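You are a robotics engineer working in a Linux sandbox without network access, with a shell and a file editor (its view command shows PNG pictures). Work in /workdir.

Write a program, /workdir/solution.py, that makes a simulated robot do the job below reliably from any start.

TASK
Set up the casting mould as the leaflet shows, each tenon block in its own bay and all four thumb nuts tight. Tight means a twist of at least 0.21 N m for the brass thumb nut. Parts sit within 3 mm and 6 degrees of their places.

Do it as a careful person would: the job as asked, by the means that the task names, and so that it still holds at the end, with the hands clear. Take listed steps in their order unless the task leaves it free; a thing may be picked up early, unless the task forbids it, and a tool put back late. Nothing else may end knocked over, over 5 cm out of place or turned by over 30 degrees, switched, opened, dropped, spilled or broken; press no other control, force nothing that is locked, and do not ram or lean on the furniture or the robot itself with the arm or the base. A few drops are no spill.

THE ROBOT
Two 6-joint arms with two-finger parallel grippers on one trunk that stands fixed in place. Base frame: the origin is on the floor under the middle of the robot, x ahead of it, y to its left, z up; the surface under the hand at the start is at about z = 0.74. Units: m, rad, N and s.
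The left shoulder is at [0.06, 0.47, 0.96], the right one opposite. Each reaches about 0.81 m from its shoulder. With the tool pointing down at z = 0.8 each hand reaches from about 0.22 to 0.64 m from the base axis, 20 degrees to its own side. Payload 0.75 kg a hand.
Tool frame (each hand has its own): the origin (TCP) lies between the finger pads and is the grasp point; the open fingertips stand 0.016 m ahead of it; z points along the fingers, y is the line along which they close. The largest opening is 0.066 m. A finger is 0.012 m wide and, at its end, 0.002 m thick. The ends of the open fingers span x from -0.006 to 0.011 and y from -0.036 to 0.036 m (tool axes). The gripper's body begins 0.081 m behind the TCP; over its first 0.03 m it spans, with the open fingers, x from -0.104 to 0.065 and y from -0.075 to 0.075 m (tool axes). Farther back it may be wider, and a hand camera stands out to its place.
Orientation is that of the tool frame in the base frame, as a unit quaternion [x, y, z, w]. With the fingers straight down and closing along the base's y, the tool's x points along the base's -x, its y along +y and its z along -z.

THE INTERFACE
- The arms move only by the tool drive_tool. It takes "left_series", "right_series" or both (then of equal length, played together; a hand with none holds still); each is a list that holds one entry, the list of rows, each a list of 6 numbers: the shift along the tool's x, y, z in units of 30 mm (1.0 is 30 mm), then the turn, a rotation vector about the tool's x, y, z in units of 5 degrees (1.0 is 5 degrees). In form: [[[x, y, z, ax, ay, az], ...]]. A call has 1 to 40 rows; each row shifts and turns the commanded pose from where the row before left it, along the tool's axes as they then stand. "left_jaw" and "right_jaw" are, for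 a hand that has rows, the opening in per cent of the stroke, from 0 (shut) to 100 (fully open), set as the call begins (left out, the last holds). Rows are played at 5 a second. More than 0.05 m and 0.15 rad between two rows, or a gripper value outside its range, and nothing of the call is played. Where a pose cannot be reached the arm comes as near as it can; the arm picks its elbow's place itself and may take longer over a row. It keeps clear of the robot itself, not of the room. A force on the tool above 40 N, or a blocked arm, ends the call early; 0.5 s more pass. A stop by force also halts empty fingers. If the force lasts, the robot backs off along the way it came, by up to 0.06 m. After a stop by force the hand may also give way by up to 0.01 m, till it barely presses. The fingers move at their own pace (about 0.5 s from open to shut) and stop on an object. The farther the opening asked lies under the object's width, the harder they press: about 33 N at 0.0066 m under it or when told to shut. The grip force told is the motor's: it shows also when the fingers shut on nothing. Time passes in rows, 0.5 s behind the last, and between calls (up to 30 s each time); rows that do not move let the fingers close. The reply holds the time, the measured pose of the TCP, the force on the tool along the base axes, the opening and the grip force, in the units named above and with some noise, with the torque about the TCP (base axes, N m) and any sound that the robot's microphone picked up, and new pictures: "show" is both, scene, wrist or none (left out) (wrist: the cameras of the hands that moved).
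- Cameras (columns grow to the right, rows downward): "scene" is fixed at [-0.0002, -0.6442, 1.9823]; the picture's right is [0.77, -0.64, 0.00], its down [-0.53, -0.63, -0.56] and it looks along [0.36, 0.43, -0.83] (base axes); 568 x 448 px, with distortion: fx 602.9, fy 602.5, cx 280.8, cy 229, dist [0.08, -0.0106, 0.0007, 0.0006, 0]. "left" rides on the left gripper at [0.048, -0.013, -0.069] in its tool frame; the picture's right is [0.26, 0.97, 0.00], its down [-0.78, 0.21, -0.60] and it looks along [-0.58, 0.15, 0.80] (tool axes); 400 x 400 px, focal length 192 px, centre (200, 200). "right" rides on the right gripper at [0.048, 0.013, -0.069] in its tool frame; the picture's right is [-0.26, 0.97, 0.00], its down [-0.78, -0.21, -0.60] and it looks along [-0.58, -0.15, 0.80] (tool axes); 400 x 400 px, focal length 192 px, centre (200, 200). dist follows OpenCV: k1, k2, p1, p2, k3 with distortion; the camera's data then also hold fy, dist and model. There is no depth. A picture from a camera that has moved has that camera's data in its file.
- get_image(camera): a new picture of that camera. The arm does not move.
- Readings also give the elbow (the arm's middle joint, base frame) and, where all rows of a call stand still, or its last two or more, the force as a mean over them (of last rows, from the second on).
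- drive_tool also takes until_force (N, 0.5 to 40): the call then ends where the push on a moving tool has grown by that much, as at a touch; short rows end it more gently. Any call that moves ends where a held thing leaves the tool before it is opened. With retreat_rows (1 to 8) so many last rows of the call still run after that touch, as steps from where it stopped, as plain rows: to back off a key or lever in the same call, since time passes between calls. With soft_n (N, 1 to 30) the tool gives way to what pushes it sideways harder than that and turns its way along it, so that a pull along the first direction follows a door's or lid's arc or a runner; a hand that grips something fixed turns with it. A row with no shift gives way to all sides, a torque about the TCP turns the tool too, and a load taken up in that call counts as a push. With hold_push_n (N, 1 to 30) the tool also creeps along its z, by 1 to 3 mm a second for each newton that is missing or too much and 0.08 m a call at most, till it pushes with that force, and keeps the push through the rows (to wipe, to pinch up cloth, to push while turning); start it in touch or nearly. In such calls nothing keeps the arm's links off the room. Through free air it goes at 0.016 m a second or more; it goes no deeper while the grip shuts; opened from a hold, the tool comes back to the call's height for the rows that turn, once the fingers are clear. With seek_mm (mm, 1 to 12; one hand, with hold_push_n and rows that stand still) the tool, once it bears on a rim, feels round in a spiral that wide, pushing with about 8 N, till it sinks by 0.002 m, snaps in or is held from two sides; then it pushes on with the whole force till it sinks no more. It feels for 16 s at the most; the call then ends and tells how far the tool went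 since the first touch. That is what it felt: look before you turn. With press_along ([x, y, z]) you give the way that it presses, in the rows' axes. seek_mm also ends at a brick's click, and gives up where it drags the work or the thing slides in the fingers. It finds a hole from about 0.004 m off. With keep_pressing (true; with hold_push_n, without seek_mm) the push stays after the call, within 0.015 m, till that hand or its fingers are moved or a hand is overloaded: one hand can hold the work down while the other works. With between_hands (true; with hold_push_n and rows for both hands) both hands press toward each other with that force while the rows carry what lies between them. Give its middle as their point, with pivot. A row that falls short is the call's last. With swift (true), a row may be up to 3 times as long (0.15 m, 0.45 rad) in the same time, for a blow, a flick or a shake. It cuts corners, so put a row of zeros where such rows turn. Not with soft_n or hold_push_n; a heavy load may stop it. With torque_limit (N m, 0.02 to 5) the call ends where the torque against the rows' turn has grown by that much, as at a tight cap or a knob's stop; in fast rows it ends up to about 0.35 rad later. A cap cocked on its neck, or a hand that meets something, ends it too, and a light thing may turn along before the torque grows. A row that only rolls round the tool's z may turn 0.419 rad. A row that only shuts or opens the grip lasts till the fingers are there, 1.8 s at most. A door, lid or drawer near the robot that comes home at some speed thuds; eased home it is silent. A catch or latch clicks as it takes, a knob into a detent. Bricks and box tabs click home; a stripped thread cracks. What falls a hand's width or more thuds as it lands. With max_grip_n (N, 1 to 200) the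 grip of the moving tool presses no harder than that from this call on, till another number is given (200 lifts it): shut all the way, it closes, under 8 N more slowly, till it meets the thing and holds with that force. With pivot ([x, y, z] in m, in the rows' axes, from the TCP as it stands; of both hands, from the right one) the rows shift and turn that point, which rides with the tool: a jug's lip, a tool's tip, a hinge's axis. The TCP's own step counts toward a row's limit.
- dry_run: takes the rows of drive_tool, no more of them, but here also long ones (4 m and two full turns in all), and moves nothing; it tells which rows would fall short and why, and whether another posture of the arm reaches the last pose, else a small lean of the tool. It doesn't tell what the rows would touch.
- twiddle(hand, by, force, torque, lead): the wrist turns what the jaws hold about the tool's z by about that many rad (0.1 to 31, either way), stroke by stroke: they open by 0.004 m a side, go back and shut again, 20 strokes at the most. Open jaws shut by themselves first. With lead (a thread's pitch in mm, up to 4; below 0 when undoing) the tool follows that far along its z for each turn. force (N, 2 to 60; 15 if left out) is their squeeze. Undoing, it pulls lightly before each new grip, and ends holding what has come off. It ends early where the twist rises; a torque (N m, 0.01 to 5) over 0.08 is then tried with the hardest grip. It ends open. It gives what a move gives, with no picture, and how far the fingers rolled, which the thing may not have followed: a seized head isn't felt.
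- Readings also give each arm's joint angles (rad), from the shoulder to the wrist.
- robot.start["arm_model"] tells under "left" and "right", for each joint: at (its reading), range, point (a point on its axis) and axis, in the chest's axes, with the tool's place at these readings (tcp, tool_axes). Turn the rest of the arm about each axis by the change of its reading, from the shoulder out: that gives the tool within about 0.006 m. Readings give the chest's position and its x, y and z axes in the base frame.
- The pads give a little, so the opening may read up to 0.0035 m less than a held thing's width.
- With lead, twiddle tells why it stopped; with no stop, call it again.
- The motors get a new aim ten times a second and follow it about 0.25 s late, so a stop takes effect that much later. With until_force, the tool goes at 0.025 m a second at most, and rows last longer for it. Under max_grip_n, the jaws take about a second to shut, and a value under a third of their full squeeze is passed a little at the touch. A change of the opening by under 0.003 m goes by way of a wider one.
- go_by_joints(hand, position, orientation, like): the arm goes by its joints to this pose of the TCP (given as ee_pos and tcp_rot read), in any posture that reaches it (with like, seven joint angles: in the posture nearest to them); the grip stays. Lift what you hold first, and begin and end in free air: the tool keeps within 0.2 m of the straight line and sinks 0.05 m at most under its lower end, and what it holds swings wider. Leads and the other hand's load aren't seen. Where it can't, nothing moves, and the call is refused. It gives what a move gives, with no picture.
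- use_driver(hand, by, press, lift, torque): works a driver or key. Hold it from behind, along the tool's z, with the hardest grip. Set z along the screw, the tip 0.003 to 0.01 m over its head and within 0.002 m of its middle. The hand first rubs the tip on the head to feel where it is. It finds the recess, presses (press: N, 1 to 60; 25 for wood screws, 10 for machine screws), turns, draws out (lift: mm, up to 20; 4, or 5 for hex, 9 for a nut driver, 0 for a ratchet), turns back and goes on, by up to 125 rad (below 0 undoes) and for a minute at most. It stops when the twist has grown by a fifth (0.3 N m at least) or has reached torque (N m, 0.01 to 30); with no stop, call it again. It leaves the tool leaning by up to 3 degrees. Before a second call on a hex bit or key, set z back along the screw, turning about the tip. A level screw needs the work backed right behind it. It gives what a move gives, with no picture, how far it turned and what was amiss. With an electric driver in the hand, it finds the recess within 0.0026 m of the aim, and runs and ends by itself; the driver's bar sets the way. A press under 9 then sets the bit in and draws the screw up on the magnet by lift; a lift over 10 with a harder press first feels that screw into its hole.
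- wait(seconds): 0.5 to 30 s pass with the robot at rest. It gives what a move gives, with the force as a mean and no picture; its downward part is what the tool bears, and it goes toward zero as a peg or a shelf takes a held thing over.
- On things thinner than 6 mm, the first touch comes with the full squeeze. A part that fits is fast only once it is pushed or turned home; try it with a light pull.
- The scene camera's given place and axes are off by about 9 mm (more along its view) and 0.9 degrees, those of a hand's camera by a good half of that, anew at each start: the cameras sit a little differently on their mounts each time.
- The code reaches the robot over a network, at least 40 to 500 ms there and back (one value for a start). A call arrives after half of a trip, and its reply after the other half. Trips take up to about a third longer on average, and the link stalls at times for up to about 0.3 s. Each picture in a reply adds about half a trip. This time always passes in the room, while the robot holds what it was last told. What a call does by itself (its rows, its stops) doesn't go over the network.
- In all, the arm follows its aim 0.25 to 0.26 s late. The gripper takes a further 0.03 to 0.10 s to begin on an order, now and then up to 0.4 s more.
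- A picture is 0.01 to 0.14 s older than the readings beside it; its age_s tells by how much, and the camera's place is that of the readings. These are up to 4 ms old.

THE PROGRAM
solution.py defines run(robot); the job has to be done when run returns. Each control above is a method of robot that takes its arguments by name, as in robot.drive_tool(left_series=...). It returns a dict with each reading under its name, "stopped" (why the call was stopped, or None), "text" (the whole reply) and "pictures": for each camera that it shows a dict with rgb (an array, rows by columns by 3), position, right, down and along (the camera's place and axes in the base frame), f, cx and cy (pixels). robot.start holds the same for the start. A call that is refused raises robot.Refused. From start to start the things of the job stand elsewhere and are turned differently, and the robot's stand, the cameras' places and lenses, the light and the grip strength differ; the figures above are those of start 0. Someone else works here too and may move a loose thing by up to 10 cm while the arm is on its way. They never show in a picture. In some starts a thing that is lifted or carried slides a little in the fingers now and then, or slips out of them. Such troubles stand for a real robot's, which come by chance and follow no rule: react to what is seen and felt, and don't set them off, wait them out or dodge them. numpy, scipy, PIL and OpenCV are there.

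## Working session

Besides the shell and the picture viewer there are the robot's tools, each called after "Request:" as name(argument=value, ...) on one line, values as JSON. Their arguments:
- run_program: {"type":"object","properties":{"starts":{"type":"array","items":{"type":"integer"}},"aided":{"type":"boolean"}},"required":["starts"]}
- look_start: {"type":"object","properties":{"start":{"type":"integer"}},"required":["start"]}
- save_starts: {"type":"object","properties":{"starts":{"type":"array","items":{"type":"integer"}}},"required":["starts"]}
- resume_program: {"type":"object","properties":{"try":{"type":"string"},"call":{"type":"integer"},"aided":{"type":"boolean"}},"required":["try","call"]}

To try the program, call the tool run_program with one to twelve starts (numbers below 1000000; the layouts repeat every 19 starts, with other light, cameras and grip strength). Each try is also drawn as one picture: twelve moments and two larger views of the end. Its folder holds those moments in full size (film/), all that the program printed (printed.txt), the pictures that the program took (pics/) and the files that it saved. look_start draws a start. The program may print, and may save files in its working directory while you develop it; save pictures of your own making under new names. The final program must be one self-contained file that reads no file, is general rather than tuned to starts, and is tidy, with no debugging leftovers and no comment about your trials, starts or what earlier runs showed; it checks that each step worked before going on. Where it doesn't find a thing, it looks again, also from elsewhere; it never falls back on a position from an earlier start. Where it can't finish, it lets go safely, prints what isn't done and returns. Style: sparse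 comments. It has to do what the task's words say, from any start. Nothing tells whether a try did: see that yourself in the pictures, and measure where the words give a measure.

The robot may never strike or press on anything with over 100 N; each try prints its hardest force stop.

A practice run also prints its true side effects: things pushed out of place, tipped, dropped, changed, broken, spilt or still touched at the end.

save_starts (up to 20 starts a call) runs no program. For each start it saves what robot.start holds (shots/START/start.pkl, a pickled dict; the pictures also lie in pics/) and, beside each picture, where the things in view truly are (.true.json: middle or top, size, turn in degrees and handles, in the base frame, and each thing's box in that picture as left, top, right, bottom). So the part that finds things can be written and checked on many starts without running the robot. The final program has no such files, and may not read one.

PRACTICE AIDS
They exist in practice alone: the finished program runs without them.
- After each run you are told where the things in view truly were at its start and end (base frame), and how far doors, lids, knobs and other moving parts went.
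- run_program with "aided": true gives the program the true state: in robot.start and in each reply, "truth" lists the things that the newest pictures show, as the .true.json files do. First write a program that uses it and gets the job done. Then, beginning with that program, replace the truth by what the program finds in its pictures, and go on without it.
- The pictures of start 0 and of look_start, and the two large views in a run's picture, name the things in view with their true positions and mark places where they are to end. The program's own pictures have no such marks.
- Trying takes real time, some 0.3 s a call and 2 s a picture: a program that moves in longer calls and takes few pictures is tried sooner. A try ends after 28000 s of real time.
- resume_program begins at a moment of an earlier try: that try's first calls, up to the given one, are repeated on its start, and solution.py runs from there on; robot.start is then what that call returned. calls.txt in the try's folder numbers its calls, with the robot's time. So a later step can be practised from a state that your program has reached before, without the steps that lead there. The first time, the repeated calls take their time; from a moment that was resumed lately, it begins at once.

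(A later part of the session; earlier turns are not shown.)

```bash
cd /workdir; cat src/e_world.py
```

```text
# ---------------------------------------------------------------- finding things

class Sight(View):
    """A view that also knows how strongly each pixel speaks for or against each hue."""

    def sort_colours(self, scene):
        grid = np.mgrid[4:self.size[0]:8, 4:self.size[1]:8].reshape(2, -1).T
        _, stuff, normal, _ = cast(scene + self.hand, self.T[:3, 3], self.rays(grid))
        log = np.log(self.smooth + 12)
        cast_of = log[grid[:, 1], grid[:, 0]] - LOG_COLOUR[stuff]
        wooden = np.isin(stuff, [MATERIAL['table'], MATERIAL['tray']])
        wood = wooden & (normal[:, 2] > 0.9) & (np.ptp(cast_of, axis=1) < 0.3)
        log -= np.median(cast_of[wood], 0) if wood.sum() > 20 else 0
        u, v, light = log[..., 0] - log[..., 1], log[..., 2] - log[..., 1], log.max(2) - np.log(112)
        glare = np.where((self.smooth.max(2) > 225) & (light > 0.65), (-10 * v).clip(0, 0.4), -1)
        scores = {'red': (u - 0.50) / 0.12, 'green': np.minimum(-u - 0.03, -v - 0.1) / 0.07,
                  'blue': (cv2.GaussianBlur(v, (0, 0), 0.8) - 0.18) / 0.1, 'gold': np.maximum((-v - 0.62) / 0.12, glare),
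                  'pale': np.minimum.reduce([(0.15 - np.abs(u)) / 0.05, (0.21 - np.abs(v)) / 0.06, (light - 0.05) / 0.1])}
        weight = ((light + 0.9) / 0.3).clip(0, 1)
        dark_grey = (np.hypot(u, v) < 0.17) & (light < -0.35)
        self.hues = {hue: (score.clip(-1, 1) * weight * np.where(dark_grey, 0.3, 1)).astype(np.float32)
                     for hue, score in scores.items()}
        # The plies on the blue block's sides blur to grey, which stands out from wood only.
        wooden = cv2.resize(wooden.reshape(-1, len(range(4, self.size[1], 8))).T.astype(np.uint8), self.size) > 0
        beside_blue = cv2.dilate(cv2.erode(self.hues['blue'], np.ones((2, 2))), np.ones((31, 31))) > 0.5
        plies = beside_blue & (cv2.blur(v - u, (3, 3)) > -0.22) & (cv2.blur(light, (3, 3)) < 0.15)
        self.hues['blue'] = np.where(plies, np.maximum(self.hues['blue'], 0.6 * wooden), self.hues['blue'])
        ply = np.ones([2 * int(1.6 * MM * self.focus[0] / max(self.T[2, 3] - 0.05, 0.07)) + 1] * 2)
        for block in BLOCKS:
            self.hues[block.hue] = cv2.morphologyEx(self.hues[block.hue], cv2.MORPH_CLOSE, ply)

    def render(self, scene):
        """Depth and owner of every pixel, at half resolution."""
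        shape = (self.size[1] // 2, self.size[0] // 2)
        grid = np.indices(shape)[::-1].reshape(2, -1).T * 2 + 0.5
        depth, _, _, owner = cast(scene + self.hand, self.T[:3, 3], self.rays(grid))
        return depth.reshape(shape), owner.reshape(shape)

    def overlap(self, kind, poses, evidence, depth):
        """For each pose of a part: the evidence summed over its outline, and its visible area in pixels."""
        R, p = poses[:, :3, :3].transpose(0, 2, 1), poses[:, None, :3, 3] - self.T[:3, 3]
        points = kind.skin @ R + p
        facing = -np.einsum('nki,nki->nk', kind.normals @ R, points)
        z = np.maximum(points @ self.T[:3, 2], 1e-3)
        pixel = np.rint(self.project(points + self.T[:3, 3])).astype(int)
        x, y = pixel[..., 0].clip(0, self.size[0] - 1), pixel[..., 1].clip(0, self.size[1] - 1)
        seen = (x == pixel[..., 0]) & (y == pixel[..., 1]) & (depth[y // 2, x // 2] > z - 5 * MM)
        area = kind.areas * facing.clip(0) * self.focus[0] ** 2 / z ** 3 * seen
        return (area * evidence[y, x]).sum(1), area.sum(1)


def climb(merit, mean, sigma, count=250, rounds=6):
    """Maximise by sampling ever more closely about the best samples. Gives the best one and its merit."""
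    best = np.array([mean], float)
    for k in range(rounds):
        parents = best[RANDOM.integers(len(best), size=count)]
        swarm = np.vstack([best, parents + RANDOM.standard_normal(parents.shape) * sigma * 0.55 ** k])
        merits = merit(swarm)
        best = swarm[np.argsort(-merits)[:12]]
    return best[0], merits.max()


def poses_of(positions, R):
    T = np.tile(np.eye(4), (len(positions), 1, 1))
    T[:, :3, 3], T[:, :3, :3] = positions, R
    return T


def turns_by(vectors):
    return Rotation.from_rotvec(vectors).as_matrix()


class Ground:
    """Heights of whatever a thing could rest on, round a point."""

    def __init__(self, scene, centre):
        self.corner = centre[:2] - 0.15
        xy = self.corner + np.indices((101, 101)).reshape(2, -1).T * 3 * MM
        eye = np.array([*centre[:2], 20.0])
        rays = np.column_stack([xy, np.zeros(len(xy))]) - eye
        depth = cast([body for body in scene if body not in STUD_BODIES + [CLIPS]], eye, rays)[0]
        self.heights = np.where(np.isfinite(depth), eye[2] * (1 - depth), TABLE_Z).reshape(101, 101)

    def __call__(self, points):
        cell = np.rint((points[..., :2] - self.corner) / (3 * MM)).astype(int).clip(0, 100)
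        return self.heights[cell[..., 0], cell[..., 1]]


def overlaps(kind, poses, seen):
    return sum(np.array(view.overlap(kind, poses, evidence, depth)) for view, evidence, depth in seen)


def best_resting(kind, R, near, ground, seen):
    """Where a part that lies in the attitude R covers the most evidence."""
    def poses(x):
        return poses_of(np.column_stack([x[:, :2], ground(x) + kind.depth(R)]), turns_by(x[:, 2:] * UP) @ R)

    sigma = np.array([*[0.004 + 0.2 * kind.half.max()] * 2, 1.8 if kind.is_round or kind is END_WALL else 1.0])
    x, _ = climb(lambda x: overlaps(kind, poses(x), seen)[0], (*near[:2], 0), sigma, *((70, 5) if kind.is_round else (150, 7)))
    return poses(x[None])[0]


def best_leaning(kind, start, slant, ground, seen):
    """The pose near a first guess, at any tilt, in which a part touches the ground and covers the most evidence."""
    def poses(x):
        return poses_of(start[:3, 3] + x[:, :3], turns_by(x[:, 3:]) @ start[:3, :3])

    def merit(x):
        T = poses(x)
        rim = kind.rim @ T[:, :3, :3].transpose(0, 2, 1) + T[:, None, :3, 3]
        afloat = np.abs((rim[..., 2] - ground(rim)).min(1))
        score, area = overlaps(kind, T, seen)
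        return score / (area.mean() + 1) - 0.015 * (afloat / MM - 1.5).clip(0)

    return poses(climb(merit, np.zeros(6), np.r_[[3 * MM] * 3, [1.5 * slant] * 3], 120, 6)[0][None])[0]


def lying_flat(kind, T, ground):
    """The nearest pose in which a part rests on level ground."""
    up = T[2, :3]
    if kind.is_round:
        ups = [np.r_[unit(up[:2] + 1e-9) * norm(R[2, :2]), (R @ turn[:3, :3])[2, 2]] for R in kind.rests for turn in kind.turns]
    else:
        ups = np.vstack([np.eye(3), -np.eye(3)])
    axis = T[:3, :3] @ max(ups, key=lambda candidate: candidate @ up)
    R = rot(unit(np.cross(axis, UP)) * np.arccos(min(axis[2], 1))) @ T[:3, :3]
    level = np.percentile(ground(apply(pose(T[:3, 3], R), kind.rim * 0.9)), 95)
    return pose((*T[:2, 3], level + kind.depth(R)), R)


def find_tray(picture):
    """The working frame in the base frame, from a picture that shows the tray and the plate."""
    view, cell = Sight(picture), 6 * MM
    x, y = np.meshgrid(np.arange(0.0, 1.1, cell), np.arange(-0.8, 0.8, cell), indexing='ij')
    pixels = view.project(np.dstack([x, y, np.full_like(x, TRAY_HEIGHT + 8 * MM)]))
    log = np.log(view.colours(pixels) + 12)
    yellowish = (log[..., 1] - log[..., 2]).clip(-0.1, 0.5)
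    light = log[..., 1] - np.median(log[..., 1])
    wood = (yellowish * (light + 0.3).clip(0, 0.8) * view.inside(pixels)).astype(np.float32)
    gx, gy = np.meshgrid(np.arange(-40, 41) * cell, np.arange(-80, 81) * cell, indexing='ij')
    best = (-1, None)
    for yaw in np.arange(-24, 25, 3) * DEG:
        local = np.dstack([gx, gy, 0 * gx]) @ rot_z(yaw)
        on_tray, on_plate = (((local > body.shape.low) & (local < body.shape.high))[..., :2].all(2) for body in (TRAY, PLATE))
        match = cv2.matchTemplate(wood, (on_tray & ~on_plate).astype(np.float32), cv2.TM_CCOEFF_NORMED)
        i, j = np.unravel_index(match.argmax(), match.shape)
        if match[i, j] > best[0]:
            best = (match[i, j], pose((x[i + 40, j + 80], y[i + 40, j + 80], TRAY_HEIGHT), rot_z(yaw)))
    told, view.T = view.T, inv(best[1]) @ view.T
    _, fit = locate_camera(view, FURNITURE, spread(10, 0.9))
    ahead = view.project([[0, 0, 0], [0, 0.1, 0], [0, -0.1, 0]])
    view.T = told
    middle, left, right = view.on_level(ahead, TRAY_HEIGHT)
    return pose(middle, rot_z(np.arctan2(right[0] - left[0], left[1] - right[1]))), fit


class World:
    """What is known of the things on the table."""

    def __init__(self):
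        self.parts = []

    def scene(self, *without):
        return [body for body in FURNITURE + self.parts if body not in without]

    def loose(self, kind):
        return [part for part in self.parts if part.kind is kind and part.seat is None]

    def find_leaflet(self, views):
        strip = np.array([(0, y, h) for y in range(-205, 206, 10) for h in (-12, 8, 20, 40)]) * MM @ LEAFLET_LEAN.T
        sign = np.tile([-1, 1, 1, 1], len(strip) // 4)
        seen = [(view, view.render(self.scene(LEAFLET, TABLE))[0]) for view in views]

        def merit(x):
            points = strip @ turns_by(x[:, 2:] * UP).transpose(0, 2, 1) + (x * [1, 1, 0] - 7 * MM * UP)[:, None]
            total = 0
            for view, depth in seen:
                pixel = view.project(points)
                u, v = np.rint(pixel).astype(int).clip(0, view.size - 1).transpose(2, 0, 1)
                total += (view.hues['pale'][v, u] * sign * view.inside(pixel) * np.isinf(depth[v // 2, u // 2])).sum(1)
            return total

        x, _ = climb(merit, (0.2, 0.0, 0.0), np.array([0.015, 0.1, 3 * DEG]), 600, 7)
        LEAFLET.T = pose((*x[:2], -7 * MM), rot_z(x[2]))
        locate_body(LEAFLET, views, self.scene(), spread((5, 8, 1), (0.1, 0.5, 1.2)))

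    def coverage(self, part, view):
        """The share of a part's visible outline that has its hue, and that outline's area."""
        hue = view.hues[part.kind.hue]
        points = apply(part.T, part.kind.skin)
        facing = ((part.kind.normals @ part.T[:3, :3].T) * (view.T[:3, 3] - points)).sum(1)
        z = (points - view.T[:3, 3]) @ view.T[:3, 2]
        pixel = view.project(points)
        seen = (facing > 0) & view.inside(pixel, 1) & (z > 0.02)
        if seen.any():
            seen[seen] = cast(self.scene(part) + view.hand, view.T[:3, 3], points[seen] - view.T[:3, 3])[0] > 0.99
        if not seen.any():
            return 0.0, 0.0
        area = (part.kind.areas * facing * view.focus[0] ** 2 / z ** 3)[seen]
        x, y = np.rint(pixel[seen]).astype(int).T
        return np.average(hue[y, x] > 0, weights=area * (0.1 + np.abs(hue[y, x]))), area.sum()

    def coverage_in(self, part, views):
        share, area = np.array([self.coverage(part, view) for view in views]).T
        return share @ area / max(area.sum(), 1)

    def missing(self):
        return [kind for kind in KINDS if sum(part.kind is kind for part in self.parts) < kind.count]

    def check_racks(self, views):
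        for kind, T in RACKED:
            self.parts.append(Part(kind, T.copy()))
        for part in self.parts[::-1]:
            part.fit, part.racked = locate_body(part, views, self.scene(), spread((1, 2, 0.2), (0.3, 0.3, 0.7)))[1], True
            if part.fit < 0.22 or self.coverage_in(part, views) < 0.4:
                self.parts.remove(part)

    def absorb(self, view, *spared):
        """Forget the parts that a view shows to be gone, and add those that it shows anew."""
        for part in [part for part in self.parts if part.seat is None and part not in spared]:
            share, area = self.coverage(part, view)
            distance = norm(part.T[:3, 3] - view.T[:3, 3])
            if area > max(2 * part.kind.quarter * (view.focus[0] / distance) ** 2, 60) and distance < 0.45:
                if share < 0.2:
                    self.parts.remove(part)
                elif len(part.views) == 1:
                    self.refit(part, part.views + [view])
        self.discover(view, [kind for kind in KINDS if sum(part.kind is kind and (part.racked or bool(part.seat)) for part in self.parts) < kind.count])

    def discover(self, view, kinds):
        scene = self.scene()
        depth, owner = view.render(scene)
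        hit = view.T[:3, 3] + view.rays(np.indices(depth.shape)[::-1].reshape(2, -1).T * 2 + 0.5) * depth.reshape(-1, 1).clip(0, 9)
        near = ((hit > [-0.3, -0.66, -0.02]) & (hit < [0.36, 0.5, 0.2])).all(1).reshape(depth.shape)
        barred = ~near | (owner >= len(scene)) | (owner == scene.index(LEAFLET))
        for hue in ('blue', 'green', 'red', 'pale', 'gold'):
            if hue not in [kind.hue for kind in kinds]:
                continue
            alike = [k for k, body in enumerate(scene) if body in STUD_BODIES
                     or isinstance(body, Part) and (body.kind.hue == hue or hue in ('pale', 'gold'))]
            known = cv2.dilate((barred | np.isin(owner, alike)).astype(np.uint8), np.ones((3, 3))).repeat(2, 0).repeat(2, 1) > 0
            evidence = np.where(known, view.hues[hue].clip(max=0), view.hues[hue])
            count, labels, stats, centres = cv2.connectedComponentsWithStats(
                cv2.morphologyEx((evidence > 0.1).astype(np.uint8), cv2.MORPH_OPEN, np.ones((2, 2))))
            for k in sorted(range(1, count), key=lambda k: -stats[k, 4])[:10]:
                blob = np.argwhere((labels == k) & (evidence > 0))[:, ::-1]
                for _ in range(3):
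                    part = self.explain(view, [kind for kind in kinds if kind.hue == hue], blob, evidence, depth) if len(blob) > 14 else None
                    if part is None:
                        break
                    hull = cv2.convexHull(np.rint(view.project(apply(part.T, part.kind.rim))).clip(-9999, 9999).astype(np.int32))
                    taken = cv2.dilate(cv2.fillConvexPoly(np.zeros(evidence.shape, np.uint8), hull, 1), np.ones((5, 5))) > 0
                    evidence[taken] = evidence[taken].clip(max=0)
                    blob = blob[evidence[blob[:, 1], blob[:, 0]] > 0]

    def explain(self, view, kinds, blob, evidence, depth):
        """Add the resting part that best covers a blob of unexplained pixels, if any does."""
        middle = blob[norm(blob - blob.mean(0), axis=1).argmin()]
        ray, distance = view.rays(middle)[0], depth[middle[1] // 2, middle[0] // 2]
        foot, scale = view.T[:3, 3] + ray * distance, (view.focus[0] / distance) ** 2
        kinds = [kind for kind in kinds if len(blob) > 0.8 * kind.quarter * scale]
        if not kinds:
            return None
        ground, seen, found = Ground(self.scene(), foot), [(view, cv2.GaussianBlur(evidence, (0, 0), 0.8), depth)], []
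        for kind in kinds:
            for R in kind.rests:
                T = best_resting(kind, R, foot + ray * kind.depth(R) / ray[2], ground, seen)
                score, area = overlaps(kind, T[None], seen)[:, 0]
                if score > max(0.3 * area, 10) and area > 1.2 * kind.quarter * scale:
                    found.append((score * (1 if R is kind.rests[0] else 0.85), kind, T))
        if not found:
            return None
        _, kind, T = max(found, key=lambda entry: entry[0])
        part, before = Part(kind, T), self.parts
        rivals = self.crossing(part)
        if any(rival.seat or rival.kind.quarter > kind.quarter for rival in rivals):
            return None
        self.parts = [other for other in before if other not in rivals] + [part]
        if self.refit(part, [view]) < max([0.15] + [0.8 * rival.fit for rival in rivals if rival.kind is kind]):
            self.parts = before
            return None
        return part

    def crossing(self, part):
        """The other parts that would share a part's space."""
        return [other for other in self.parts if other is not part and any(
            clearance(apply(a.T, a.kind.skin * 0.6), [b]) < 0 for a, b in ((part, other), (other, part)))]

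    def review(self, views, parts=None):
        """Fit each loose part to the views that show it best, and drop the doubtful and the surplus ones."""
        for part in parts or [part for part in self.parts if part.seat is None and not part.racked]:
            share, area = np.array([self.coverage(part, view) for view in views]).T
            best = [views[k] for k in np.argsort(-area)[:4] if area[k] > 0.08 * area.max()]
            if not best or self.refit(part, best, thorough=True) < 0.15 or self.coverage_in(part, views) < 0.4:
                self.parts.remove(part)
        self.prune()

    def prune(self):
        for part in sorted(self.parts, key=lambda part: part.fit):
            surplus = sum(other.kind is part.kind for other in self.parts) > part.kind.count
            if part.seat is None and not part.racked and (surplus or self.crossing(part)):
                self.parts.remove(part)

    def refit(self, part, views, thorough=False):
        """Sharpen a loose part's pose in some views. Gives the support that its edges find."""
        kind, scene, start = part.kind, self.scene(), part.T
        part.views, part.racked = views, False
        ground, slant, results = Ground(self.scene(part), start[:3, 3]), np.clip(0.2 / kind.half.max(), 2, 15), []

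        def is_level(T):
            return np.ptp(ground(T[:3, 3] + (kind.rim @ T[:3, :3].T) * np.linspace(0.3, 1, 4)[:, None, None])) < 2 * MM

        def settle(T):
            part.T = lying_flat(kind, T, ground)
            fit = locate_body(part, views, scene, spread((3, 3, 0.3), (0.2, 0.2, slant)))[1]
            results.append((fit, 0.06 * is_level(part.T) + 0.03 * (part.T[2, 2] > 0.9), part.T))
            return fit * is_level(part.T)

        def polish(T):
            part.T = T
            fit = locate_body(part, views, scene, spread(2, slant * 0.4))[1]
            results.append((fit, -0.25 * is_level(part.T), part.T))

        if settle(start) < 0.45 or thorough:
            seen = [(view, *self.evidence_for(part, view)) for view in views]
            rested = [best_resting(kind, R, start[:3, 3], ground, seen) for R in kind.rests]
            order = np.argsort(-overlaps(kind, np.array(rested), seen)[0])
            for T in rested + [rested[0] @ pose(R=rot_z(np.pi / (1 + (kind in BLOCKS))))] * (kind in BLOCKS + [END_WALL]):
                settle(T)
            if not all(map(is_level, [start, rested[0]])) or max(result[0] for result in results) < 0.3:
                polish(start)
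                for T in (start, rested[0], rested[order[0] or order[1]]):
                    polish(best_leaning(kind, T, slant * DEG, ground, seen))
            scores = overlaps(kind, np.array([T for *_, T in results]), seen)[0]
            results = [(fit, bonus + score / max(scores.max(), 1), T) for (fit, bonus, T), score in zip(results, scores)]
        part.fit, _, T = max(results, key=lambda result: result[0] + result[1])
        part.T = kind.upright(T)
        if kind in BLOCKS and abs(T[2, 0]) < 0.7:
            top = max((kind.upright(T @ pose(R=rot_x(a))) for a in (0, np.pi / 2)), key=lambda face: face[2, 2])
            part.T = top @ pose(R=rot_x(np.pi / 2 * (self.stripes(top, part.views) > 0.03)))
        return part.fit

    def confirm(self, part, view):
        """Refit a loose part with a close view. Gives whether it is still about there."""
        share, area = self.coverage(part, view)
        if area < 150:
            return True
        if share > 0.65:
            if part.racked:
                locate_body(part, [view], self.scene(), spread((1, 1, 0.2), (0.3, 0.3, 0.7)))
            else:
                self.refit(part, [view] + part.views[:2])
            if self.support(part, view) > 0.3 and self.coverage(part, view)[0] > 0.7:
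                return True
        if share > 0.2 and self.refit(part, [view], thorough=True) > 0.2 and self.coverage(part, view)[0] > 0.6:
            return True
        self.parts.remove(part)
        return False

    def support(self, body, view):
        """How well a body's edges lie on those of a picture, from 0 to 1."""
        edges = Edges(view, [body], self.scene(body) + [body] + view.hand, 3.0).search(3)
        fit = (edges.score * np.exp(-0.5 * (edges.offset / edges.slack / 0.8) ** 2)).max(1, initial=0)
        return float(np.average(fit, weights=edges.weight)) if len(fit) else 0.0

    def judge(self, part, views, fits, poses):
        """Merits of some poses of a part, from the support of their edges and the hue within their outlines."""
        score, area = np.zeros((2, len(poses)))
        for view in views:
            evidence, depth = self.evidence_for(part, view)
            for k, T in enumerate(poses):
                shown = view.render([Body(part.shape, T)])[0] < depth
                score[k], area[k] = score[k] + evidence[::2, ::2][shown].sum(), area[k] + shown.sum()
        return fits + score / max(area.mean(), 30) * (0.1 if part.kind.hue in ('pale', 'gold') else 0.5)

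    def is_seated(self, part, seat, views):
        """Whether a part is in a seat, as it is unless the views show it elsewhere or not at all."""
        kind, believed, slant = part.kind, part.T, np.clip(0.1 / part.kind.half.max(), 1, 5)
        part.T = seat.T.copy()
        if sum(self.coverage(part, view)[1] for view in views) < 120:
            return True
        found = []
        for T, cov in ((seat.T, spread((0.7, 0.7, 0.2), 0.3 * slant)), (believed, spread(3, 2 * slant))):
            part.T = T.copy()
            found.append((locate_body(part, views, self.scene(), cov)[1], part.T))
        part.T = found[0][1]
        shown = self.coverage_in(part, views) > 0.45
        if not shown or found[0][0] < 0.25:
            part.T = believed
            found.append((self.refit(part, views, thorough=True), part.T))
        merits = self.judge(part, views, *zip(*found))
        merits[0] += 0.08 if shown else -1
        part.fit, part.T = found[merits.argmax()]
        return shown and norm(apply(kind.nearest(part.T, seat.T), kind.rim) - apply(seat.T, kind.rim), axis=1).max() < 3 * MM

    def evidence_for(self, part, view):
        """A view's evidence for a part, less what other parts account for, and the depth of what may hide it."""
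        scene = self.scene(part, TABLE)
        depth, owner = view.render(scene)
        hue = view.hues[part.kind.hue]
        alike = [k for k, body in enumerate(scene) if body is LEAFLET or body in self.parts and body.kind.hue == part.kind.hue]
        known = np.isin(owner, alike).repeat(2, 0).repeat(2, 1)
        return cv2.GaussianBlur(np.where(known, hue.clip(max=0), hue), (0, 0), 0.8), depth

    @staticmethod
    def stripes(T, views):
        """Contrast of the plies across a block's upper face. They show on its sides, not on its top."""
        grid = np.dstack([*np.meshgrid(np.linspace(-15, 15, 9), np.linspace(-11, 11, 33), indexing='ij'), np.full((9, 33), 16)])
        points, found = apply(T, grid * MM), [0.0]
        for view in views:
            to_face, pixels = points.reshape(-1, 3) - view.T[:3, 3], view.project(points)
            if view.inside(pixels).all() and norm(pixels[4, 0] - pixels[4, -1]) > 12:
                if (cast(view.hand, view.T[:3, 3], to_face)[0] > 1).all():
                    profile = np.median(np.log(view.colours(pixels) + 12).mean(2), 0)
                    ticks = np.arange(len(profile))
                    found.append((profile - np.polyval(np.polyfit(ticks, profile, 1), ticks)).std())
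        return np.median(found[1:] or found)
```

```bash
cd /workdir; cat src/d_parts.py; cat src/a_base.py
```

```text
# ---------------------------------------------------------------- the mould and its parts
# The working frame has its origin on the tray under the middle of the base plate as it first lies, with its axes.

TABLE_Z, TRAY_HEIGHT = -12 * MM, 0.752
PLATE_TOP, RECESS_FLOOR, WALL_TOP, STUD_TOP = 22, 17, 64, 100
# Heights of a nut's middle where it rests on the start of the thread, and where it bears on its washer.
NUT_START, NUT_DOWN = 100.3, 92.6
STUDS = [(x, y) for x in (96, -96) for y in (42, -42)]
SLOTS = (69, 23, -23, -69)
RACK_Y, BAY_RACK, END_RACK, BAR_RACK = 255, (-98, -53, -8, 37), (86, 133), (-149, -205)
LEAFLET_LEAN = rot_y(30 * DEG)


def furniture():
    plate = Shape().span((-112, 112), (-108, 108), (0, PLATE_TOP), 'plate')
    for y in (-83, 83):
        plate.recess((0, y), PLATE_TOP, (167.2, 17.2))
    for x in (-46, 0, 46):
        plate.recess((x, 47), PLATE_TOP, (34, 47))
    studs = [Shape().cylinder(xy, (PLATE_TOP, PLATE_TOP + 4), 15.5, 'steel', 0.4)
             .cylinder(xy, (PLATE_TOP, 76), 7.4, 'shank', 1, (0, 1))
             .cylinder(xy, (76, STUD_TOP - 0.5), 7.4, 'steel', 1, (0, 1)) for xy in STUDS]
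    tray = Shape().span((-125, 165.3), (-380, 380), (-12, 0), 'tray')
    tray.span((156.7, 165.3), (-380, 380), (0, 20.2), 'tray')
    clips, rails = Shape(), Shape()
    for x, thickness in [(x, 10) for x in BAY_RACK] + [(x, 16) for x in END_RACK]:
        for side, along in itertools.product((-1, 1), (-55, 55)):
            clips.box((x + side * (thickness / 2 + 3.5), RACK_Y + along, 5), (5, 16, 10), 'tray', 0)
    for x in (-45, 75):
        rails.span((x - 6, x + 6), (-222, -132), (0, 10), 'tray', 0)
    leaflet = Shape().box(LEAFLET_LEAN @ [1, 0, 149], (2, 421, 298), 'paper', 1, LEAFLET_LEAN)
    leaflet.box(LEAFLET_LEAN @ [22, 0, 160], (40, 410, 240), 'paper', 0, LEAFLET_LEAN)
    leaflet.span((5, 190), (-210, 210), (-5, -1), 'paper', 0)
    table = Shape().span((-420, 400), (-740, 600), (-60, -12), 'table', 0)
    mould = np.eye(4)
    return [Body(shape) for shape in (table, tray, leaflet, clips, rails)] + [Body(shape, mould) for shape in [plate] + studs]


FURNITURE = furniture()
TABLE, TRAY, LEAFLET, CLIPS, RAILS, PLATE, *STUD_BODIES = FURNITURE
LEAFLET.T = pose((0.2, 0, -7 * MM))
LANDMARKS = [TRAY, PLATE] + STUD_BODIES


class Kind:
    """A sort of part. Its x is the long side and its z points up in the mould; sizes are in mm.

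    `turns` leave it looking the same, `rests` are the other ways in which it can lie, and a round part has a
    `profile` of radius and height, from the top down."""

    def __init__(self, name, count, hue, size, shape, turns, rests, profile=None):
        self.name, self.count, self.hue, self.shape, self.is_round = name, count, hue, shape, profile is not None
        self.half = np.array(size) * MM / 2
        self.quarter = np.sort(self.half)[1:].prod()
        self.turns, self.rests = [pose(R=R) for R in turns], [np.eye(3)] + rests
        if self.is_round:
            profile = np.array(profile) * MM
            self.skin, self.normals, self.areas = self.round_skin(profile)
            self.rim = np.array([(r * np.cos(a), r * np.sin(a), z) for a in np.arange(0, 360, 15) * DEG for r, z in profile])
        else:
            self.skin, self.normals, self.areas = self.box_skin()
            self.rim = self.half * np.vstack([np.linspace(CORNERS[i], CORNERS[j], 3 + 20 * (i ^ j == 4))
                                              for i, j in BOX_EDGES])

    def box_skin(self):
        counts = np.round(self.half / (3 * MM)).astype(int).clip(3, 14)
        ticks = [(np.arange(n) + 0.5) / n * 2 - 1 for n in counts]
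        rows = []
        for axis, side in itertools.product(range(3), (-1, 1)):
            grid = list(itertools.product(*[[side] if k == axis else ticks[k] for k in range(3)]))
            area = 4 * self.half.prod() / self.half[axis] / len(grid)
            rows += [(self.half * g, side * np.eye(3)[axis], area) for g in grid]
        return [np.array(column) for column in zip(*rows)]

    @staticmethod
    def round_skin(profile):
        line, rows = np.vstack([(0, profile[0, 1]), profile, (0, profile[-1, 1])]), []
        for start, step in zip(line, np.diff(line, axis=0)):
            for share, a in itertools.product((0.3, 0.8) if step[0] > 0 else (0.22, 0.72), np.arange(16) * np.pi / 8):
                (r, z), out, (dr, dz) = start + share * step, np.array([np.cos(a), np.sin(a), 0]), unit(step)
                rows.append((r * out + z * UP, dr * UP - dz * out, np.pi * r * norm(step) / 16))
        return [np.array(column) for column in zip(*rows)]

    def upright(self, T):
        """The equivalent pose whose z points most nearly up."""
        return max((T @ turn for turn in self.turns), key=lambda U: U[2, 2] + 1e-6 * np.trace(U[:3, :3].T @ T[:3, :3]))

    def nearest(self, T, to):
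        """The equivalent pose that is turned least from another."""
        T = max((T @ turn for turn in self.turns), key=lambda U: (U[:3, :3] * to[:3, :3]).sum(0)[2 * self.is_round:].sum())
        if self.is_round:
            between = T[:3, :3].T @ to[:3, :3]
            T = T @ pose(R=rot_z(np.arctan2(between[1, 0] - between[0, 1], between[0, 0] + between[1, 1])))
        return T

    def depth(self, R):
        """How far the part reaches below its middle."""
        return -(R[..., 2, :] @ self.rim.T).min(-1)


def kinds():
    flips, side = [np.eye(3), rot_x(np.pi), rot_y(np.pi), rot_z(np.pi)], rot_x(np.pi / 2)
    blocks = [Kind(f'{colour} tenon block', 1, colour, (45, 32, 32), Shape(3.4).box((0, 0, 0), (43.8, 30.8, 30.8), colour),
                   flips, [rot_y(np.pi / 2)]) for colour in ('red', 'green', 'blue')]
    end = Shape().span((-83, 83), (-8, 1.6), (-23, 23), 'yellow')
    cuts = [83] + [x + side * 5.5 for x in SLOTS for side in (1, -1)] + [-83]
    for ends in zip(cuts[::2], cuts[1::2]):
        end.span(ends, (1.6, 8), (-23, 23), 'yellow')
    bar = Shape().box((0, 0, 0), (220, 24, 12), 'alu').hole((96, 0), (-6, 6), 8.8).hole((-96, 0), (-6, 6), 8.8)
    washer = Shape().cylinder((0, 0), (-4.5, 4.5), 22, 'red').hole((0, 0), (-4.5, 4.5), 9)
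    nut = Shape().cylinder((0, 0), (-2, 8), 30, 'brass').cylinder((0, 0), (-8, -2), 15, 'brass').hole((0, 0), (-8, 8), 8.5)
    return blocks + [
        Kind('end wall', 2, 'gold', (166, 16, 46), end, flips[::2], [side, side.T]),
        Kind('bay wall', 4, 'pale', (161, 10, 42), Shape().box((0, 0, 0), (161, 10, 42), 'white'), flips, [side]),
        Kind('clamp bar', 2, 'pale', (220, 24, 12), bar, flips, [side]),
        Kind('washer', 4, 'red', (22, 22, 9), washer, flips[:2], [side], [(11, 4.5), (11, -4.5)]),
        Kind('thumb nut', 4, 'gold', (30, 30, 16), nut, flips[:1], [side, flips[1], rot_x(39 * DEG)],
             [(15, 8), (15, -2), (7.5, -8)])]


KINDS = kinds()
*BLOCKS, END_WALL, BAY_WALL, BAR, WASHER, NUT = KINDS


class Part(Body):
    def __init__(self, kind, T):
        super().__init__(kind.shape, T)
        self.kind, self.views, self.fit, self.racked, self.seat = kind, [], 0.0, False, None


def placed(x, y, z, yaw=0):
    return pose(np.array([x, y, z]) * MM, rot_z(yaw * DEG))


class Seat:
    """A part's place in the mould. `entry` is how far above it the part first meets its hole, slot or stud."""

    def __init__(self, kind, place, entry):
        self.kind, self.home, self.entry = kind, place, entry * MM
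        self.clear()

    def clear(self):
        """`stage` counts what was done to a nut: run down, tightened, and found tight after the others."""
        self.place, self.part, self.stage = self.home.copy(), None, 0

    @property
    def T(self):
        return PLATE.T @ self.place

    def __str__(self):
        return '{} at ({:.0f}, {:.0f}) mm on the plate'.format(self.kind.name, *self.home[:2, 3] / MM)


def leaflet_steps():
    sunk = PLATE_TOP - RECESS_FLOOR
    return [
        [Seat(kind, placed(x, 47, RECESS_FLOOR + 16, 90), sunk) for kind, x in zip(BLOCKS[::-1], (46, 0, -46))],
        [Seat(END_WALL, placed(0, y, RECESS_FLOOR + 23, yaw), sunk) for y, yaw in ((-83, 0), (83, 180))],
        [Seat(BAY_WALL, placed(x, 0, PLATE_TOP + 21, 90), RECESS_FLOOR + 46 - PLATE_TOP) for x in SLOTS],
        [Seat(BAR, placed(0, y, WALL_TOP + 6), STUD_TOP - WALL_TOP) for y in (42, -42)],
        [Seat(WASHER, placed(x, y, WALL_TOP + 16.5), STUD_TOP - WALL_TOP - 12) for x, y in STUDS],
        [Seat(NUT, placed(x, y, NUT_START), STUD_TOP + 8 - NUT_START) for x, y in STUDS]]


RACKED = ([(BAY_WALL, placed(x, RACK_Y, 21, 90)) for x in BAY_RACK]
          + [(END_WALL, placed(x, RACK_Y, 23, 90)) for x in END_RACK]
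          + [(BAR, placed(15, y, 16)) for y in BAR_RACK])


# The hand behind its fingers: rail, camera, camera housing and wrist, each with its spans in x, y, z and a pitch (mm).
HAND_BOXES = (((-20, 25), (-76, 76), (-111, -81), 11), ((25, 66), (-24, 24), (-91, -69), 7),
              ((-106, -55), (-30, 30), (-150, -97), 17), ((-55, 36), (-36, 36), (-240, -111), 24))
LINK = Shape().span((-50, 50), (-50, 50), (-40, 340), 'black', 0)


def finger_sections(opening):
    """Cross-sections of the finger on the +y side, from its tip back: z, half width, inner y, outer y (mm)."""
    return np.array([(16, 4.8, 0, 2), (-26, 16, 2, 21), (-48, 28, 4, 26), (-81, 22, 6, 26)]) + [0, 0, opening / 2, opening / 2]


def hand_points(opening):
    """Points all over the hand, in the tool frame, for an opening in mm."""
    sections, points = finger_sections(opening), []
    for z in np.r_[16:-10:-2.5, -10:-82:-6]:
        half, inner, outer = (np.interp(-z, -sections[:, 0], column) for column in sections.T[1:])
        across = np.linspace(-half, half, 5)
        ring = [(x, y) for x in across for y in (inner, outer)] + [(x, (inner + outer) / 2) for x in (-half, half)]
        points += [(2.5 + x, side * y, z) for x, y in ring for side in (-1, 1)]
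    for x, y, z, pitch in HAND_BOXES:
        ticks = [np.linspace(*ends, int((ends[1] - ends[0]) / pitch) + 2) for ends in (x, y, z)]
        points += [p for p in itertools.product(*ticks) if p[0] in x or p[1] in y or p[2] in z]
    return np.array(points) * MM


def fingers(opening):
    """The fingers as they hide things from the hand's camera."""
    shape, sections = Shape(), finger_sections(opening)
    for side, k in itertools.product((-1, 1), range(3)):
        shape.hull([(2.5 + x, side * y, z) for z, half, inner, outer in sections[k:k + 2]
                    for x in (-half, half) for y in (inner - 0.3, outer)], 'black')
    return shape


"""Set up the casting mould: tenon blocks, end walls, bay walls, clamp bars, washers and thumb nuts."""
import collections
import contextlib
import itertools

import cv2
import numpy as np
from scipy.linalg import block_diag
from scipy.spatial import ConvexHull
from scipy.spatial.transform import Rotation

MM = 1e-3
DEG = np.pi / 180
UP = np.array([0.0, 0.0, 1.0])
norm = np.linalg.norm
RANDOM = np.random.default_rng(0)


# ---------------------------------------------------------------- poses

def rot_x(a):
    c, s = np.cos(a), np.sin(a)
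    return np.array([[1, 0, 0], [0, c, -s], [0, s, c]])


def rot_y(a):
    c, s = np.cos(a), np.sin(a)
    return np.array([[c, 0, s], [0, 1, 0], [-s, 0, c]])


def rot_z(a):
    c, s = np.cos(a), np.sin(a)
    return np.array([[c, -s, 0], [s, c, 0], [0, 0, 1]])


def rot(vector):
    return cv2.Rodrigues(np.array(vector, float))[0]


def rotvec(R):
    return Rotation.from_matrix(R).as_rotvec()


def pose(p=(0, 0, 0), R=None):
    T = np.eye(4)
    T[:3, 3] = p
    if R is not None:
        T[:3, :3] = R
    return T


def inv(T):
    return pose(-T[:3, :3].T @ T[:3, 3], T[:3, :3].T)


def apply(T, points):
    return np.asarray(points) @ T[:3, :3].T + T[:3, 3]


def nudged(T, d):
    """T shifted by d[:3] and turned about its own origin by d[3:], both along the outer axes."""
    return pose(T[:3, 3] + d[:3], rot(d[3:]) @ T[:3, :3])


def shifted(T, d):
    return pose(T[:3, 3] + d, T[:3, :3])


def gap(A, B):
    """The nudge that takes A to B."""
    return np.r_[B[:3, 3] - A[:3, 3], rotvec(B[:3, :3] @ A[:3, :3].T)]


def unit(v):
    return v / np.maximum(norm(v, axis=-1, keepdims=True), 1e-12)


def yaw_of(T):
    return np.arctan2(T[1, 0], T[0, 0])


def tilt_of(T):
    return np.arccos(np.clip(T[2, 2], -1, 1))


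def wrap(a, period=2 * np.pi):
    return (a + period / 2) % period - period / 2


def spread(shift, turn):
    """Covariance of a nudge from its standard deviations in mm and degrees."""
    return np.diag(np.r_[np.broadcast_to(shift, 3) * MM, np.broadcast_to(turn, 3) * DEG] ** 2)
```

```bash
cd /workdir; cat tmp/z_log.py; cat tmp/sm.py; cat tmp/res.py; ls runs | tail -30
```

```text
import pickle, time as _t, traceback, functools
np.set_printoptions(suppress=True,linewidth=200,precision=2)
class Tap:
    """dev only: logs every call"""
    def __init__(s,r): s.r=r;s.start=r.start;s.Refused=r.Refused;s.log=[];s.tag='';s.time=0
    def __getattr__(s,n):
        def f(**k):
            if s.time>G.get('cap',9e9): raise TimeoutError('cap')
            o=getattr(s.r,n)(**k);s.time=o.get('time') or s.time
            c=dict(o)
            if o.get('pictures'): c['pictures']={m:{a:b for a,b in p.items() if a!='rgb'} for m,p in o['pictures'].items()}
            s.log.append((n,k,c,s.tag,[(a.aim.copy(),a.errors.copy()) for a in s.__dict__.get('arms',[])]));return o
        return f
    def save(s,**extra): pickle.dump(dict(log=s.log,start=s.start,**extra),open('log.pkl','wb'))
def pack(v): return dict(png=cv2.imencode('.png',v.rgb.astype(np.uint8))[1],T=v.T,focus=v.focus,centre=v.centre,dist=v.dist,q=getattr(v,'q',None),opening=getattr(v,'opening',None),hand=[h.T for h in v.hand],other=getattr(v,'other',None))
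TR=[];LOOKS=[];G={}
def note(*a): TR.append('%d t%.0f '%(len(G['R'].log),G['R'].time)+' '.join(str(x) for x in a))
def mm(x,n=1): return (np.asarray(x)*1e3).round(n).tolist()
def gp(A,B): g=gap(A,B);return '%s%s'%(mm(g[:3]),(g[3:]/DEG).round(1).tolist())
def hook(cls,name,before=None,after=None):
    f=getattr(cls,name)
    def g(s,*a,**k):
        if before: before(s,*a,**k)
        r=f(s,*a,**k)
        if after: after(s,r,*a,**k)
        return r
    setattr(cls,name,g)
def _look(job,V,*arms):
    arm=arms[0];h=arm.held;n=len(LOOKS)
    for v,a in zip(V,arms):
        v.other=job.other(a).opening;H=[b.held for b in job.arms if b.held]
        LOOKS.append(dict(call=len(G['R'].log),view=pack(v),arm=a.name,leaflet=LEAFLET.T,plate=PLATE.T.copy(),parts=[(KINDS.index(p.kind),p.T,p.seat is not None) for p in job.world.parts],held=(KINDS.index(H[0].kind),H[0].T) if H else None,tool=a.tool(),grip=a.grip))
    dr=[norm(a.tool()[:3,3]-(inv(a.drift)@a.tool())[:3,3]) for a in arms]
    note(' look#%d'%n,'cam',np.round(G['cam'][-len(arms):],2).tolist(),'dr',mm(dr),'pl',mm(PLATE.T[:2,3])+[round(float(yaw_of(PLATE.T)/DEG),1)],*(('held'+G['J'],gp(G.get('grip',arm.grip),arm.grip),'at',mm(h.T[:3,3]),'w%.1f'%arm.opening) if h else ()))
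hook(Job,'look',lambda j,a,*b:G.update(grip=a.grip),_look)
hook(Arm,'place_view',after=lambda s,r,*a:G.setdefault('cam',[]).append(r[1]))
hook(Arm,'miss',after=lambda s,r,*a:G.setdefault('m',[]).append(float(round(r*1e3,1))))
hook(Arm,'land',lambda s,*a,**k:G.update(m=[]),lambda s,r,*a,**k:note(' land',G['m']))
hook(Job,'peck',after=lambda s,r,arm,seat,mouth,k:note('  peck',k%4,gp(mouth,arm.tool()@arm.grip)))
hook(Job,'slide_in',lambda s,arm,seat,*a:note('  sunk',mm(s.sunk(arm,seat))),lambda s,r,arm,seat,*a:r and note('  in',mm(s.sunk(arm,seat))))
hook(Job,'follow_slots',after=lambda s,r,seat,v:note('  slots',mm(seat.T[:2,3]),'%.2f'%(yaw_of(seat.T)/DEG-90),[gp(e.T,e.part.T) for e in s.steps[1]]))
hook(Job,'check_seat',after=lambda s,r,seat,*a:(seat.part and G.get('insp')) or note(' SEATED' if seat.part else ' NOT SEATED',seat,G.pop('J',''),'' if seat.part else gp(seat.T,seat.kind.nearest(a[0].T,seat.T))+' fit%.2f'%a[0].fit))
hook(Job,'search',lambda s,k:note('search',k.name),lambda s,r,k:note(' searched',[(mm(p.T[:3,3],0),round(tilt_of(p.T)/DEG),round(p.fit,2)) for p in s.world.loose(k)]))
hook(World,'judge',after=lambda s,r,p,v,f,T:G.update(J='%s%s'%(np.round(f,2).tolist(),r.round(2).tolist())))
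hook(Job,'recover',lambda s:note('recover'))
hook(Job,'watch',after=lambda s,r,arm,sights,*p:note(' watch',len(r),mm(r[-1].camera(r[-1].q)[0][:3,3],0)))
hook(Job,'fill',lambda s,seat:snap(s,str(seat)))
def _choose(j,r,seat):
    p,part=r;note('plan',seat.kind.name,mm(part.T[:3,3],0),'tilt%.0f'%(tilt_of(part.T)/DEG),p.arm.name,'c%.1f'%p.cost,'lean%.0f'%np.degrees(np.arccos(min(1,-p.tool[2,2]))),mm(apply(inv(part.T)@p.tool,PINCH),0),'direct' if p.direct else 'stop')
hook(Job,'choose',after=_choose)
hook(World,'confirm',lambda s,p,v:G.update(T=p.T),lambda s,r,p,v:note(' confirm',r,'fit%.2f'%p.fit,gp(G['T'],p.kind.nearest(p.T,G['T']))))
hook(Job,'take',after=lambda s,r,plan,part:note(' taken',gp(inv(plan.tool)@G['pT'],plan.arm.grip)),before=lambda s,plan,part:G.update(pT=part.T))
hook(Job,'insert',lambda s,arm,seat:note('insert',seat))
hook(Job,'put_down',lambda s,*a:note('put down'))
_T0=Trouble.__init__
def _tr(s,*a): _T0(s,*a);note('TROUBLE',*[str(x).replace('stopped: stopped','stopped').replace('the force on the tool passed its limit at','FORCE')[:80] for x in a])
Trouble.__init__=_tr
SNAPS={};RESUME=None
def pk(p): return dict(kind=KINDS.index(p.kind),**{k:v for k,v in p.__dict__.items() if k not in('kind','shape','views','seat')})
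def snap(job,name=''):
    seats=[s for st in job.steps for s in st];P=job.world.parts
    SNAPS[len(G['R'].log)]=pickle.dumps(dict(name=name,plate=PLATE.T.copy(),leaflet=LEAFLET.T,room=ROOM.T,parts=[pk(p) for p in P],seats=[({k:v for k,v in s.__dict__.items() if k not in('kind','part')},P.index(s.part) if s.part in P else None) for s in seats],
        arms=[{**{k:v for k,v in a.__dict__.items() if k not in('robot','held','reply','other','view')},'held':a.held and pk(a.held)} for a in job.arms],start={k:v for k,v in G['R'].start.items() if k!='pictures'},cams={n:{**p,'rgb':np.zeros((2,2,3),np.uint8)} for n,p in G['R'].start['pictures'].items()}))
    note('SNAP',name)
def up(d):
    p=Part(KINDS[d['kind']],d['T']);p.__dict__.update({k:v for k,v in d.items() if k!='kind'});return p
def unsnap(job,S):
    PLATE.T[:]=S.get('plate',np.eye(4));LEAFLET.T,ROOM.T=S['leaflet'],S['room'];job.world.parts=P=[up(d) for d in S['parts']]
    for s,(d,k) in zip([s for st in job.steps for s in st],S['seats']):
        s.__dict__.update({a:b for a,b in d.items() if a not in('entry',) and (k is not None or s.kind is not NUT)})
        if k is not None: s.part=P[k];P[k].seat=s
    for a,d in zip(job.arms,S['arms']): a.__dict__.update(d);a.held=d['held'] and up(d['held'])
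def session(robot,body):
    R=Tap(robot);G['R']=R
    if RESUME:
        S=pickle.loads(RESUME);R.start={**S['start'],'pictures':S['cams']}
    job=Job(R);R.arms=job.arms;t=_t.process_time()
    if RESUME: unsnap(job,S)
    import builtins;globals()['print']=lambda *a:None if 'mm on the plate:' in str(a[0]) else note('PRINT',*a)
    try: body(job)
    except Exception as e: note(traceback.format_exc()[-900:]);builtins.print('EXC',repr(e))
    builtins.print('seated',sum(s.part is not None for st in job.steps for s in st),'stages',[s.stage for s in job.steps[-1]],'troubles',sum('TROUBLE' in l for l in TR),'cpu %.0f'%(_t.process_time()-t))
    R.save(looks=LOOKS,views=[pack(v) for v in G.get('V',[])]);open('trace.txt','w').write('\n'.join(TR)+'\n');pickle.dump(SNAPS,open('snaps.pkl','wb'))
hook(Job,'survey',after=lambda j,V:(G.update(V=V),note('survey',[len(a.fixes) for a in j.arms],[len(j.world.loose(k)) for k in KINDS])))

def _tw(a,r):
    x=a.reply;n=a.name;G['tw']='tw%.2f Mz%.2f F%s w%.1f g%.0f'%(r,x[n+'_torque'][2],np.round(x[n+'_wrist_force']).astype(int).tolist(),a.opening,x[n+'_grip_force']);G['tp']=apply(a.tool(),PINCH)
    G['tw']+=' '.join(l for l in x['text'].split('\n') if not l.startswith(('left','right','time','chest')))
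hook(Arm,'twist',after=_tw)
def _turn(j,r,st,att,jaw):
    spot=st.seat.T[:3,3]+4*MM*UP;note('  turn',len(att)-1,jaw,G['tw'],'end',mm(G['tp']-spot),'back',mm(apply(st.arm.tool(),PINCH)-spot))
hook(Job,'turn',after=_turn)
hook(Job,'gauge',after=lambda j,r,a,s:note('  gap',mm(r,2),mm(s.part.T[:2,3]-s.T[:2,3])))
hook(Stroke,'__init__',after=lambda s,r,*a:note('NUT',s.arm.name[0].upper(),'/%.0f'%np.degrees(np.arccos(min(1,-s.long[0][2,2]))),'arc%.0f'%((len(s.long)-1)*7.5)))
hook(Job,'run_down',lambda s,seat:snap(s,'run '+str(seat)))
hook(Job,'tighten',lambda s,seat:snap(s,'tighten '+str(seat)),lambda s,r,seat:note('NUT twist %.2f'%seat.twist))
hook(Job,'inspect',lambda s:G.update(insp=1),lambda s,r:G.update(insp=0))
import sys,re
for d in sys.argv[1:]:
    print('==',d);cur=None;rows=[]
    for l in open(f'/workdir/runs/{d}/trace.txt'):
        m=re.match(r'(\d+) t(\d+) (.*)',l)
        if not m:
            if 'Error' in l or 'File' in l: rows.append([0,0,'   '+l.strip()[-110:],0,''])
            continue
        c,t,x=int(m[1]),int(m[2]),m[3].strip()
        if x.startswith('SNAP'): cur=[c,t,re.sub(r' tenon block| mm on the plate| at|clamp |thumb ','',x[5:]),0,''];rows.append(cur)
        elif cur is None: continue
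        elif x.startswith('peck'): cur[3]+=1
        elif x.startswith('plan'): cur[4]+=' '+' '.join(re.findall(r'(left|right) (c\S+) (lean\S+).* (\w+)$',x)[0]).replace('left','L').replace('right','R').replace('lean','/').replace(' direct','')
        elif x.startswith('TROUBLE'): cur[4]+=' !'+x[8:70]
        elif x.startswith('NOT SEATED'): cur[4]+=' NOTSEATED'
        elif x.startswith('SEATED') and '+' not in cur[4][-1:]: cur[4]+=' +'
        elif x.startswith('search '): cur[4]+=' '+x
        elif x.startswith('NUT'): cur[4]+=' '+x[4:]
    for r in rows: print(r[0],'t%d'%r[1],r[2],'p%d'%r[3] if r[3] else '',r[4])
import pickle,sys,base64,zlib
S=pickle.load(open(f'/workdir/runs/{sys.argv[1]}/snaps.pkl','rb'))
open('/workdir/tmp/r.py','w').write('import base64,zlib\nRESUME=zlib.decompress(base64.b64decode(%r))\n'%base64.b64encode(zlib.compress(S[int(sys.argv[2])])))
019_start3
019_start4
020_start1
020_start10
020_start2
020_start3
020_start4
021_start1
021_start10
021_start2
021_start3
021_start4
021_start6
022_start1
023_start1
024_start1
025_start1
026_start1
027_start20
027_start21
027_start22
027_start23
027_start24
027_start25
027_start26
027_start27
027_start28
027_start29
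027_start30
027_start31
```

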